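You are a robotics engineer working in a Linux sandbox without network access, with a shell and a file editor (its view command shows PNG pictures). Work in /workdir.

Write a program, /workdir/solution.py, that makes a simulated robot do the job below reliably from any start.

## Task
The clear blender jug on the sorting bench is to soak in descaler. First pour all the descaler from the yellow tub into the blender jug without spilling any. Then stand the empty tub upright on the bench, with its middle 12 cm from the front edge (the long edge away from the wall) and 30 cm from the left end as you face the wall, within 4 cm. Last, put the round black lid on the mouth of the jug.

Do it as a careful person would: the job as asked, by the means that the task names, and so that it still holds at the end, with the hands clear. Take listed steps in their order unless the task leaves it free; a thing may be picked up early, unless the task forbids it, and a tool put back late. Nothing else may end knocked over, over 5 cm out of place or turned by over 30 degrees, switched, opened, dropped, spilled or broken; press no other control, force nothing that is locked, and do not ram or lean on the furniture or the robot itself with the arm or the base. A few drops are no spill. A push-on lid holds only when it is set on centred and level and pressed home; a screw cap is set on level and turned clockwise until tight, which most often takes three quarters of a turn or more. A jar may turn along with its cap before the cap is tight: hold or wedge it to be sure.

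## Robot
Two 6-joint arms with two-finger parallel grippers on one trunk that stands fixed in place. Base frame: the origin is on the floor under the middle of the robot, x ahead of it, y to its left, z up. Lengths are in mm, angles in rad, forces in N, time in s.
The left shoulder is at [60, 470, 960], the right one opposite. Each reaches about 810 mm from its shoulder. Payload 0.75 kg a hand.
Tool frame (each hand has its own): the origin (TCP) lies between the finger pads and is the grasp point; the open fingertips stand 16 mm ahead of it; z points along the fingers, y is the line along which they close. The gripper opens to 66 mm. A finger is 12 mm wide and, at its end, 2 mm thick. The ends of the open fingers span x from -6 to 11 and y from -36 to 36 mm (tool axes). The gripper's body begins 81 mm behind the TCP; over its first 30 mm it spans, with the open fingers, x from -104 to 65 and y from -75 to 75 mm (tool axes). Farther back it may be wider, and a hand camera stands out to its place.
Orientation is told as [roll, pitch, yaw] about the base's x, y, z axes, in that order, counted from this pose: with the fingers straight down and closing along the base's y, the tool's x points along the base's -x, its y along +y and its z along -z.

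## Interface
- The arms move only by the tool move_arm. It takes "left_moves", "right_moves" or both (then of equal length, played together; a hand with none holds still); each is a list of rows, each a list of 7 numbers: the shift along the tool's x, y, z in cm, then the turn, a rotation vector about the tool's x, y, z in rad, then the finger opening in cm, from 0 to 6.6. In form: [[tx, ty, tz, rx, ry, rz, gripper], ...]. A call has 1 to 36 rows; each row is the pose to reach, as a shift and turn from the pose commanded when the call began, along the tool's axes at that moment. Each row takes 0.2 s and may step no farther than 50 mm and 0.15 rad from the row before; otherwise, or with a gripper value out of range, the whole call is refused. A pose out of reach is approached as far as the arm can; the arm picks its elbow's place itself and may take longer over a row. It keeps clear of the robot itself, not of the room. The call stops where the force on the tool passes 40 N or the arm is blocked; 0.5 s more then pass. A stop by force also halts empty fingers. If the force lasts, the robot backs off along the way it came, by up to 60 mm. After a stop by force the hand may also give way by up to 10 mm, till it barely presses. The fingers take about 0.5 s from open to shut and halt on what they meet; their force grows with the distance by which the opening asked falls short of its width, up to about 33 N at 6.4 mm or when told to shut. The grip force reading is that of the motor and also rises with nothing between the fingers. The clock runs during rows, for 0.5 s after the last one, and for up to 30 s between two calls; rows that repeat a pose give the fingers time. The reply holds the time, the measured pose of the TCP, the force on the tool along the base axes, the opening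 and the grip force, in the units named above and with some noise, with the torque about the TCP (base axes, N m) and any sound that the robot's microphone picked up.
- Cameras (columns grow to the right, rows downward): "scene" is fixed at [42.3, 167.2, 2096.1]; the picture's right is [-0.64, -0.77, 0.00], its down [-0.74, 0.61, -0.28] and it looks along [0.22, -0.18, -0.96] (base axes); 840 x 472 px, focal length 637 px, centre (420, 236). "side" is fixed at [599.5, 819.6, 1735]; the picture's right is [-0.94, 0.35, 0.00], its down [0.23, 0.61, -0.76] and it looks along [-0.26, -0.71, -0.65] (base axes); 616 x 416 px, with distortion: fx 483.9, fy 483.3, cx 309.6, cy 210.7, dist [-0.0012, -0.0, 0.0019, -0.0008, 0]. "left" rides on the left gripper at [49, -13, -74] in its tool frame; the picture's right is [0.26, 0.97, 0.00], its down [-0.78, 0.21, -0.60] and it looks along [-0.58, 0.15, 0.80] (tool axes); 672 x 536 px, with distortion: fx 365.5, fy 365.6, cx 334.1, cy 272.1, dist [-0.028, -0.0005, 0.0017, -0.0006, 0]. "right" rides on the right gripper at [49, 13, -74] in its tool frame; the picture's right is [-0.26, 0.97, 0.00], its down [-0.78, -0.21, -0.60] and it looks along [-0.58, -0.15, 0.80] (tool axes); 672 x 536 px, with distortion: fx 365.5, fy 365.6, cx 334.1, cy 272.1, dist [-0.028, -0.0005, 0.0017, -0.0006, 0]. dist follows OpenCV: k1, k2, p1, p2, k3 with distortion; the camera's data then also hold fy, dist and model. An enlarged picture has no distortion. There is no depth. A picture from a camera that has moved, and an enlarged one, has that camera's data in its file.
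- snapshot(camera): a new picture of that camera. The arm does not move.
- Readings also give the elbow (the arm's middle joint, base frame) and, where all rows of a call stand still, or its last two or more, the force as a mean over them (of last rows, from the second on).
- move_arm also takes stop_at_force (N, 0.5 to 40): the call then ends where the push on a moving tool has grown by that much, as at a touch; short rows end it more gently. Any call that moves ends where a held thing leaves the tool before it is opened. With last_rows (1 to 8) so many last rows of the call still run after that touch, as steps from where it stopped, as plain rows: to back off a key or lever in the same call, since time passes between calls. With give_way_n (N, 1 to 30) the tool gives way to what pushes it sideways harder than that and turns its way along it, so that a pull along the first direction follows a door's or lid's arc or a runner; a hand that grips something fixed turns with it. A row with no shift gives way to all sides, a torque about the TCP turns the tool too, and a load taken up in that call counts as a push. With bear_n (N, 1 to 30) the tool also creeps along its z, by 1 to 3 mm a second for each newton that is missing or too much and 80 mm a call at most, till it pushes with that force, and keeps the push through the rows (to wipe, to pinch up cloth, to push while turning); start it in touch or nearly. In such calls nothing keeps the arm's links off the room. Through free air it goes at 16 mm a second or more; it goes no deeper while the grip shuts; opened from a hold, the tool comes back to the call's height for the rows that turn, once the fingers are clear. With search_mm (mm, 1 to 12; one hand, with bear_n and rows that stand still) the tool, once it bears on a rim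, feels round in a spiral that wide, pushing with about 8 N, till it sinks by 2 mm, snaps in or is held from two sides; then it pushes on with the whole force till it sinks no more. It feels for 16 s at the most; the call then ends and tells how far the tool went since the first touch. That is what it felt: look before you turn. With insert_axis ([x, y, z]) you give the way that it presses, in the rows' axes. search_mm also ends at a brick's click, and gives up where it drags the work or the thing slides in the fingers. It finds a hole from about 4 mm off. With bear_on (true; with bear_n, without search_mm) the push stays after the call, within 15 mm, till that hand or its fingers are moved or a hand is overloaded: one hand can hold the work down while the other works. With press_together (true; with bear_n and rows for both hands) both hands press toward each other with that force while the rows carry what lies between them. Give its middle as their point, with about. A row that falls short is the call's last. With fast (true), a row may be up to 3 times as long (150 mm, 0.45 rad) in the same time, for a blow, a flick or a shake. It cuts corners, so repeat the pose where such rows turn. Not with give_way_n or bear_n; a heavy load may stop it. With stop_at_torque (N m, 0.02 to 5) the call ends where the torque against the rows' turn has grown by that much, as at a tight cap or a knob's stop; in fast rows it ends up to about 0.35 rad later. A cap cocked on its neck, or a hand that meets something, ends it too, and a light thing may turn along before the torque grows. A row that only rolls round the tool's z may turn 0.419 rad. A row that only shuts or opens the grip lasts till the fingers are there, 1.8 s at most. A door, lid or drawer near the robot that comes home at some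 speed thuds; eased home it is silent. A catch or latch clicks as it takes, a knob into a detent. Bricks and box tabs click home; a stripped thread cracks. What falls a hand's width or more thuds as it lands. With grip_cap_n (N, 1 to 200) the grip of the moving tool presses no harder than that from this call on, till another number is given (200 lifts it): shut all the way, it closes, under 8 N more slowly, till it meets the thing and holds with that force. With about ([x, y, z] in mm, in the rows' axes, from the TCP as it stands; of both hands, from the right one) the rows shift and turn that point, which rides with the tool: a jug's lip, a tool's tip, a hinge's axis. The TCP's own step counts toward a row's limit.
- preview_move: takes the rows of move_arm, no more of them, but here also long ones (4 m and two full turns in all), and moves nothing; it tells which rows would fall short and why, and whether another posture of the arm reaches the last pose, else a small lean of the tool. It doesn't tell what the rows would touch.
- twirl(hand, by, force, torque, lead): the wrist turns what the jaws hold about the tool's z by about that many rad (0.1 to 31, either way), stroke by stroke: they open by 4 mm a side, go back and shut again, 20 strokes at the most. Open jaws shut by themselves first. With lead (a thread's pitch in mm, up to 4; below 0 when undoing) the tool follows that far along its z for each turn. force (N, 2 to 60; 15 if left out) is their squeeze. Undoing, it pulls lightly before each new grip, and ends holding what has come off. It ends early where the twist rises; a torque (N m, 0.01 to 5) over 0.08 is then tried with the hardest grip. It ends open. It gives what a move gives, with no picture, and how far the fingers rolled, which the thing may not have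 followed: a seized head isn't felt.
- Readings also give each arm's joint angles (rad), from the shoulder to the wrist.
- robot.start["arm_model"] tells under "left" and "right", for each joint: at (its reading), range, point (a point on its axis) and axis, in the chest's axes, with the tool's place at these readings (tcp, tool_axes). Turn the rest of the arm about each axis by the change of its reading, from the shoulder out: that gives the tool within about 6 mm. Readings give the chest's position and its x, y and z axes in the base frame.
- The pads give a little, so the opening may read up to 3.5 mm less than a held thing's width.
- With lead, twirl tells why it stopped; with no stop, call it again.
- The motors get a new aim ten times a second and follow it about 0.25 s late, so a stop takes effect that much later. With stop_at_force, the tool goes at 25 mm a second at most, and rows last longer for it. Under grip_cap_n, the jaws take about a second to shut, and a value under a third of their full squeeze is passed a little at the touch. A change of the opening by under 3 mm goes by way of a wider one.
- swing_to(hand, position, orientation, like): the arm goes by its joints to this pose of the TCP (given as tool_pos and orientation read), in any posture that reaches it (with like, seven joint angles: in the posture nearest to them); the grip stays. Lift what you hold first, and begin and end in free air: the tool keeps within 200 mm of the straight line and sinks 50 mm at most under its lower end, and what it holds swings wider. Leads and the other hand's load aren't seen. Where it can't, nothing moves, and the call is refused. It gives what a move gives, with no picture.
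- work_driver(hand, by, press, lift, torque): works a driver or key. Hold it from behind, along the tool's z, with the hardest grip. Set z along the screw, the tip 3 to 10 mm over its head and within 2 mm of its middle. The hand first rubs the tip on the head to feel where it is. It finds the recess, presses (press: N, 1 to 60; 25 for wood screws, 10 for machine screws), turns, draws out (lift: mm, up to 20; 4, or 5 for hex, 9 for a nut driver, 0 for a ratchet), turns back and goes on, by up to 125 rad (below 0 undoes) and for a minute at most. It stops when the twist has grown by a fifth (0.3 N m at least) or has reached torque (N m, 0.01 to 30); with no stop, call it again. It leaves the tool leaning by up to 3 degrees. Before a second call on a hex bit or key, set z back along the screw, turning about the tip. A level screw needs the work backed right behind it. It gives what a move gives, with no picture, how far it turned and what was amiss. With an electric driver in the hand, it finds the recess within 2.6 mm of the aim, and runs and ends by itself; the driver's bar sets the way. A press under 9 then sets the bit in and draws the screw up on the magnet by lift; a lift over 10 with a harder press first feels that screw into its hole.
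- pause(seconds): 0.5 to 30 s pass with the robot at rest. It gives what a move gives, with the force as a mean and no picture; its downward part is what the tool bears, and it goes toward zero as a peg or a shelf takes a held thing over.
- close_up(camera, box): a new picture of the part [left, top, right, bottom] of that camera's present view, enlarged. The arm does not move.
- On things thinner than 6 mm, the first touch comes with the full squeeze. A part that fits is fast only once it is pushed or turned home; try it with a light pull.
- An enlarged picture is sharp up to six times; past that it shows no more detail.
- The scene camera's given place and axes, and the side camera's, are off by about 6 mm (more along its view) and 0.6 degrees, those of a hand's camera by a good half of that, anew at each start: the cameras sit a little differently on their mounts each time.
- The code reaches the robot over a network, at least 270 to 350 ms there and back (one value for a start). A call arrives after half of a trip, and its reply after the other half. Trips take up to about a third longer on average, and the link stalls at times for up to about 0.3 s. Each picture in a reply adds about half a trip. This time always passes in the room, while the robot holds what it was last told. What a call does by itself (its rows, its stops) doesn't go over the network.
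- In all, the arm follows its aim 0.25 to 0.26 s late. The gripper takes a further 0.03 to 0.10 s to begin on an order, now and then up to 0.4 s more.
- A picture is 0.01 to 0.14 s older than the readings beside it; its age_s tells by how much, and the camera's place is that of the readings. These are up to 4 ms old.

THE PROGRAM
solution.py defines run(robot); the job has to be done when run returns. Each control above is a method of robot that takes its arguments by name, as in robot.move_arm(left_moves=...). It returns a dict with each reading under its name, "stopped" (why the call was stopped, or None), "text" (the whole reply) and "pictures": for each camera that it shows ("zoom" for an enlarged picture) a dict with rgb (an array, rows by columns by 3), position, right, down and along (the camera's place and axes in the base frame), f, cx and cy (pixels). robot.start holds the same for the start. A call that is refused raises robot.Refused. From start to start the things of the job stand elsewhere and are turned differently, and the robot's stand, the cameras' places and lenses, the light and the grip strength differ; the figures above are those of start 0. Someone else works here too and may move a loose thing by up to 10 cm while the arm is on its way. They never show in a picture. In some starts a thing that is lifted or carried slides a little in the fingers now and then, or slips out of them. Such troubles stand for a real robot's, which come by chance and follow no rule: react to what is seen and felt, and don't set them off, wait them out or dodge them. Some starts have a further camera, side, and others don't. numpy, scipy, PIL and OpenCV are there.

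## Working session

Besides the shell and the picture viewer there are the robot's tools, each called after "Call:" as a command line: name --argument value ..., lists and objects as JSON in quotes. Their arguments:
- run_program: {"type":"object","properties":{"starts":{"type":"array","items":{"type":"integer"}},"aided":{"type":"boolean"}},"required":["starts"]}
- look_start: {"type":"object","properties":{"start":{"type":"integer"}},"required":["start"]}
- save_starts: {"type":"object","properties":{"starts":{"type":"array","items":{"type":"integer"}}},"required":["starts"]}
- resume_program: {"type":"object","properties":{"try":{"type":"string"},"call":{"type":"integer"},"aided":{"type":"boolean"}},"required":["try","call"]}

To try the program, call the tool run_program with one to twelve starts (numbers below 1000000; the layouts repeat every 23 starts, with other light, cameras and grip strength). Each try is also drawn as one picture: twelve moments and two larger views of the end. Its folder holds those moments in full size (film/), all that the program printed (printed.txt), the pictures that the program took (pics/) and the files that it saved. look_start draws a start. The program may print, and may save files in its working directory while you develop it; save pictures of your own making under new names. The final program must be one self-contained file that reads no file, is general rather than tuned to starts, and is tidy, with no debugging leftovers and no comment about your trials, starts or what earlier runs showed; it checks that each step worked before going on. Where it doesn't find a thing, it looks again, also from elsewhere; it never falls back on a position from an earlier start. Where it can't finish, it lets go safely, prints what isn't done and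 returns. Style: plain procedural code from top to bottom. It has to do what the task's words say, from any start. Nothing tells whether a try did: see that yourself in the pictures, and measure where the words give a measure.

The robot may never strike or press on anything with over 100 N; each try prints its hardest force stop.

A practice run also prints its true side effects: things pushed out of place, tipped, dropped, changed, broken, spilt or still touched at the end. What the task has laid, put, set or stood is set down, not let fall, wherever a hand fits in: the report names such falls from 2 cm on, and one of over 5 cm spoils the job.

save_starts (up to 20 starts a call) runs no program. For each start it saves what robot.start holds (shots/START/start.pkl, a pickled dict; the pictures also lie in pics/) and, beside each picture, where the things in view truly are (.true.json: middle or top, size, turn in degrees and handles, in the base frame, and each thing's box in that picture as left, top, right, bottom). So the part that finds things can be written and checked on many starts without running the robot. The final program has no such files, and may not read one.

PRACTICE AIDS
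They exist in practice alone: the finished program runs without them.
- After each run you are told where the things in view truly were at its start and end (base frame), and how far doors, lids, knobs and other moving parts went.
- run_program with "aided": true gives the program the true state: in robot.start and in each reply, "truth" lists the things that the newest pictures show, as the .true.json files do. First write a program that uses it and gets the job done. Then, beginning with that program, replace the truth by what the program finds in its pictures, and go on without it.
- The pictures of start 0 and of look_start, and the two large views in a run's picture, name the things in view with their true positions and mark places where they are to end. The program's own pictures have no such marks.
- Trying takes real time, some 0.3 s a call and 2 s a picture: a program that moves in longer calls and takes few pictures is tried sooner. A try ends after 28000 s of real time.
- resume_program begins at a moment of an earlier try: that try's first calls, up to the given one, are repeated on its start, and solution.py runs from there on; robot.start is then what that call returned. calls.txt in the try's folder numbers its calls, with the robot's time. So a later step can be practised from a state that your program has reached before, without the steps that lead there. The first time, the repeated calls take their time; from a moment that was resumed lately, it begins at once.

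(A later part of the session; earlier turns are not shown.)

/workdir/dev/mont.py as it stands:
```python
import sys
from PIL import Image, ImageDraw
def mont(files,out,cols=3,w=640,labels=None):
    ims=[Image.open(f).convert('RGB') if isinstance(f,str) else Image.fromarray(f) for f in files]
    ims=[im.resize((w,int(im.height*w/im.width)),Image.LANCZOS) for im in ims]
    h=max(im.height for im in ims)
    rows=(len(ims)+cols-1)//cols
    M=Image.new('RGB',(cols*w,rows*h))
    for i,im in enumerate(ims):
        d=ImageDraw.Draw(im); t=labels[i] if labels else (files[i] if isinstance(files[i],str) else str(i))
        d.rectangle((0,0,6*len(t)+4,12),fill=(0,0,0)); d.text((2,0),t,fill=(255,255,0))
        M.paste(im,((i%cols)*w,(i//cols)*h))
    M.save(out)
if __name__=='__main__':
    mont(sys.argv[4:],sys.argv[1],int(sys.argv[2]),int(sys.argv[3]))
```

View /workdir/out/m1.png

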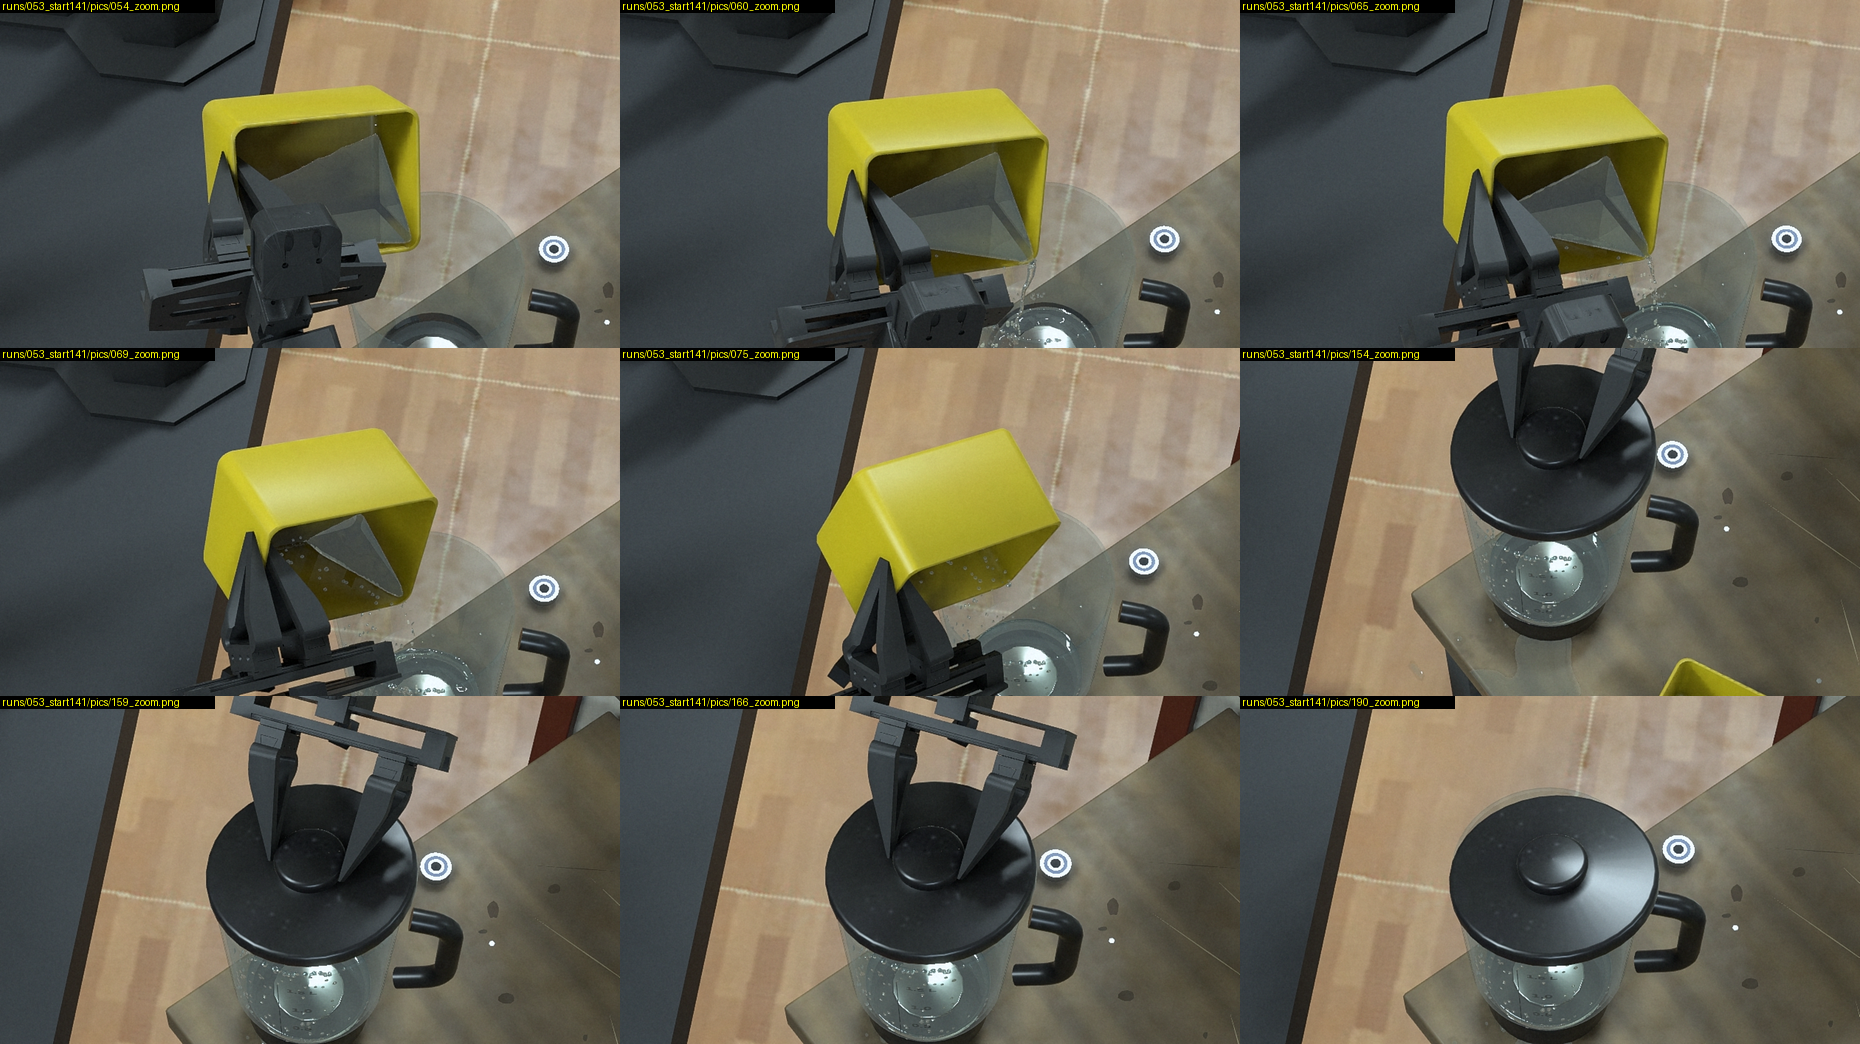

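```bash
cd /workdir; python3 - <<'E'
import numpy as np
R={125:((480,-220),(349,-151),(356,86,14),(334,82)),136:((530,-220),(394,-148),(370,74,-83),(367,98)),137:((480,-170),(340,-95),(310,117,-61),(297,141)),138:((480,-120),(348,-40),(341,164,-47),(324,181)),139:((480,-220),(367,-158),(340,50,-158),(363,57)),140:((530,-270),(402,-200),(449,-4,-56),(435,18)),141:((696,-141),(552,-69),(414,78,0),(394,68)),142:((480,-170),(353,-98),(451,90,-55),(436,110)),143:((480,-220),(346,-152),(353,59,-65),(344,81)),144:((530,-170),(401,-103),(351,59,178),(377,56)),145:((530,-270),(403,-198),(397,-4,-48),(380,15)),146:((480,-220),(362,-151),(371,39,-20),(349,48))}
for s,(b,t,j,l) in R.items():
    a=np.radians(j[2]); print(s,'tub off %.0f'%np.linalg.norm(np.array(t)-b-np.array([-130,70])),'lid off %.1f'%np.linalg.norm(np.array(j[:2])-25*np.array([np.cos(a),np.sin(a)])-l))
E
python3 dev/mont.py out/m1.png 4 420 $(for s in 125 136 137 138 139 140 142 143 144 145 146; do ls runs/053_start$s/pics/*_scene.png | tail -1; done)
python3 dev/mont.py out/m2.png 2 900 runs/053_start137/film.png runs/053_start144/film.png
for s in 137 144; do ls runs/053_start$s/pics/*.png | xargs -n1 basename | tr '\n' ' ' | sed 's/.png//g'; echo; done
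cmp solution.py dev/solution_053.py && cmp solution.py runs/053_start146/solution.py && echo 'solution.py is the version just run'; grep -n "#" solution.py | grep -v -- '------'; grep -n "open(\|truth\|print(" solution.py
```

```text
125 tub off 1 lid off 3.0
136 tub off 6 lid off 0.8
137 tub off 11 lid off 2.3
138 tub off 10 lid off 1.3
139 tub off 19 lid off 2.4
140 tub off 2 lid off 1.3
141 tub off 14 lid off 11.2
142 tub off 4 lid off 0.8
143 tub off 4 lid off 1.7
144 tub off 3 lid off 2.4
145 tub off 4 lid off 0.5
146 tub off 12 lid off 1.6
000_left 000_right 000_scene 000_side 001_scene 002_zoom 003_zoom 005_zoom 009_zoom 010_zoom 011_right 015_zoom 017_right 020_right 022_right 026_right 028_right 029_zoom 034_right 035_zoom 060_scene 061_zoom 062_zoom 063_zoom 067_zoom 068_zoom 069_left 073_zoom 076_left 079_left 081_left 084_left 088_left 089_zoom 095_left 096_zoom 097_zoom 101_left 102_zoom 103_zoom 107_left 108_zoom 109_zoom 112_left 113_zoom 116_left 117_zoom 120_left 121_zoom 126_left 127_zoom 132_left 133_zoom 138_left 139_zoom 158_scene 159_zoom 160_scene 161_scene 162_zoom 163_zoom 166_zoom 167_zoom 169_left 172_zoom 174_left 176_left 179_left 183_left 194_scene 195_scene 196_zoom 197_zoom 200_zoom 201_zoom 202_left 206_zoom 208_left 210_left 212_left 216_left 220_left 221_zoom 225_left 226_zoom 229_left 230_zoom 231_scene 232_zoom 233_zoom 236_zoom 238_zoom 259_scene 260_zoom 261_scene 262_zoom 
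000_left 000_right 000_scene 000_side 001_scene 002_zoom 003_zoom 005_zoom 009_zoom 010_zoom 011_right 015_zoom 017_right 020_right 022_right 026_right 028_right 029_zoom 033_right 034_zoom 060_scene 061_zoom 062_zoom 063_zoom 067_zoom 068_zoom 069_right 073_zoom 075_right 078_right 080_right 086_right 089_right 090_zoom 096_right 097_zoom 098_zoom 103_right 104_zoom 105_zoom 109_right 110_zoom 111_zoom 114_right 115_zoom 118_right 119_zoom 122_right 123_zoom 128_right 129_zoom 134_right 135_zoom 140_right 141_zoom 162_scene 163_zoom 164_scene 165_scene 166_zoom 167_zoom 170_zoom 171_zoom 173_right 176_zoom 179_right 182_right 184_right 188_right 191_right 192_zoom 201_scene 202_scene 203_zoom 204_zoom 207_zoom 208_zoom 210_right 213_zoom 215_right 217_right 219_right 223_right 232_scene 233_scene 234_zoom 235_zoom 239_zoom 240_zoom 241_right 244_zoom 246_right 248_right 250_right 254_right 258_right 259_zoom 262_right 263_zoom 266_right 267_zoom 268_scene 269_zoom 278_zoom 285_zoom 303_scene 304_zoom 305_scene 306_zoom 
solution.py is the version just run
46:# The slack left as the wrist gets farther from the shoulder: a stretched arm reads its friction as a large force.
360:# For each feature: its outline, the look of its edge, and how much of the outline a good fit must have on edges.
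400:    # A random search, narrowing round the best tries, brings the outline close to the edges.
413:    # Least squares on the nearest edges then settles it.
947:# A use is (ease, hand, grip, the pose that the thing is first carried to).
1371:        nudge(state, hand, -7 * UP, 4)  # The knob is low, so the fingertips go right down to the flange.
1640:    standing = 'stand the tub on its spot', stand_tub  # It comes again at the end, in case the tub has been moved.
1629:        print(f'Trouble: {trouble}.')
1652:        print(f'Not done: {what}.')
```

View /workdir/out/m1.png

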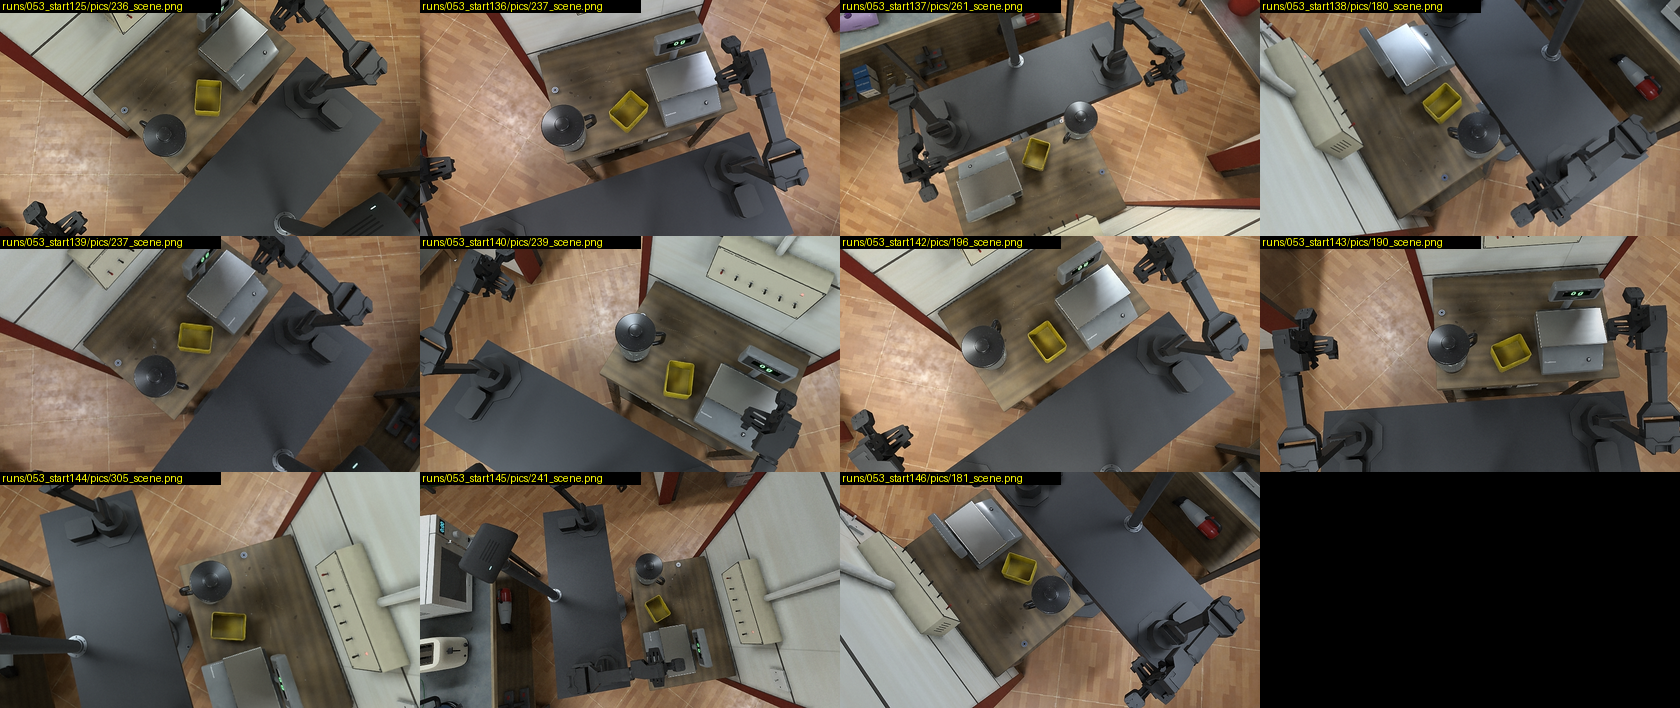

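View /workdir/out/m2.png

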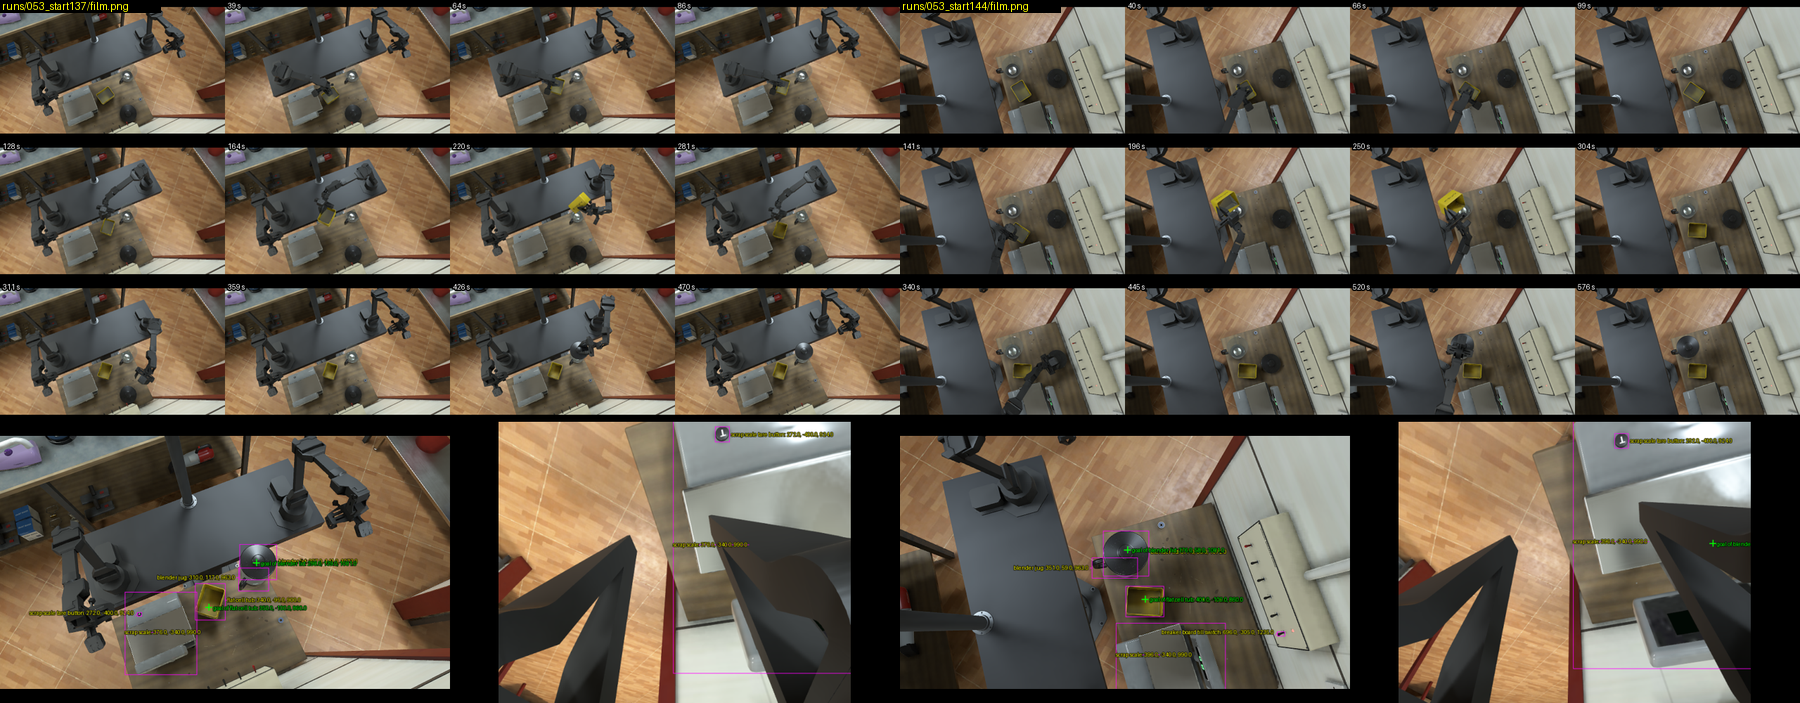

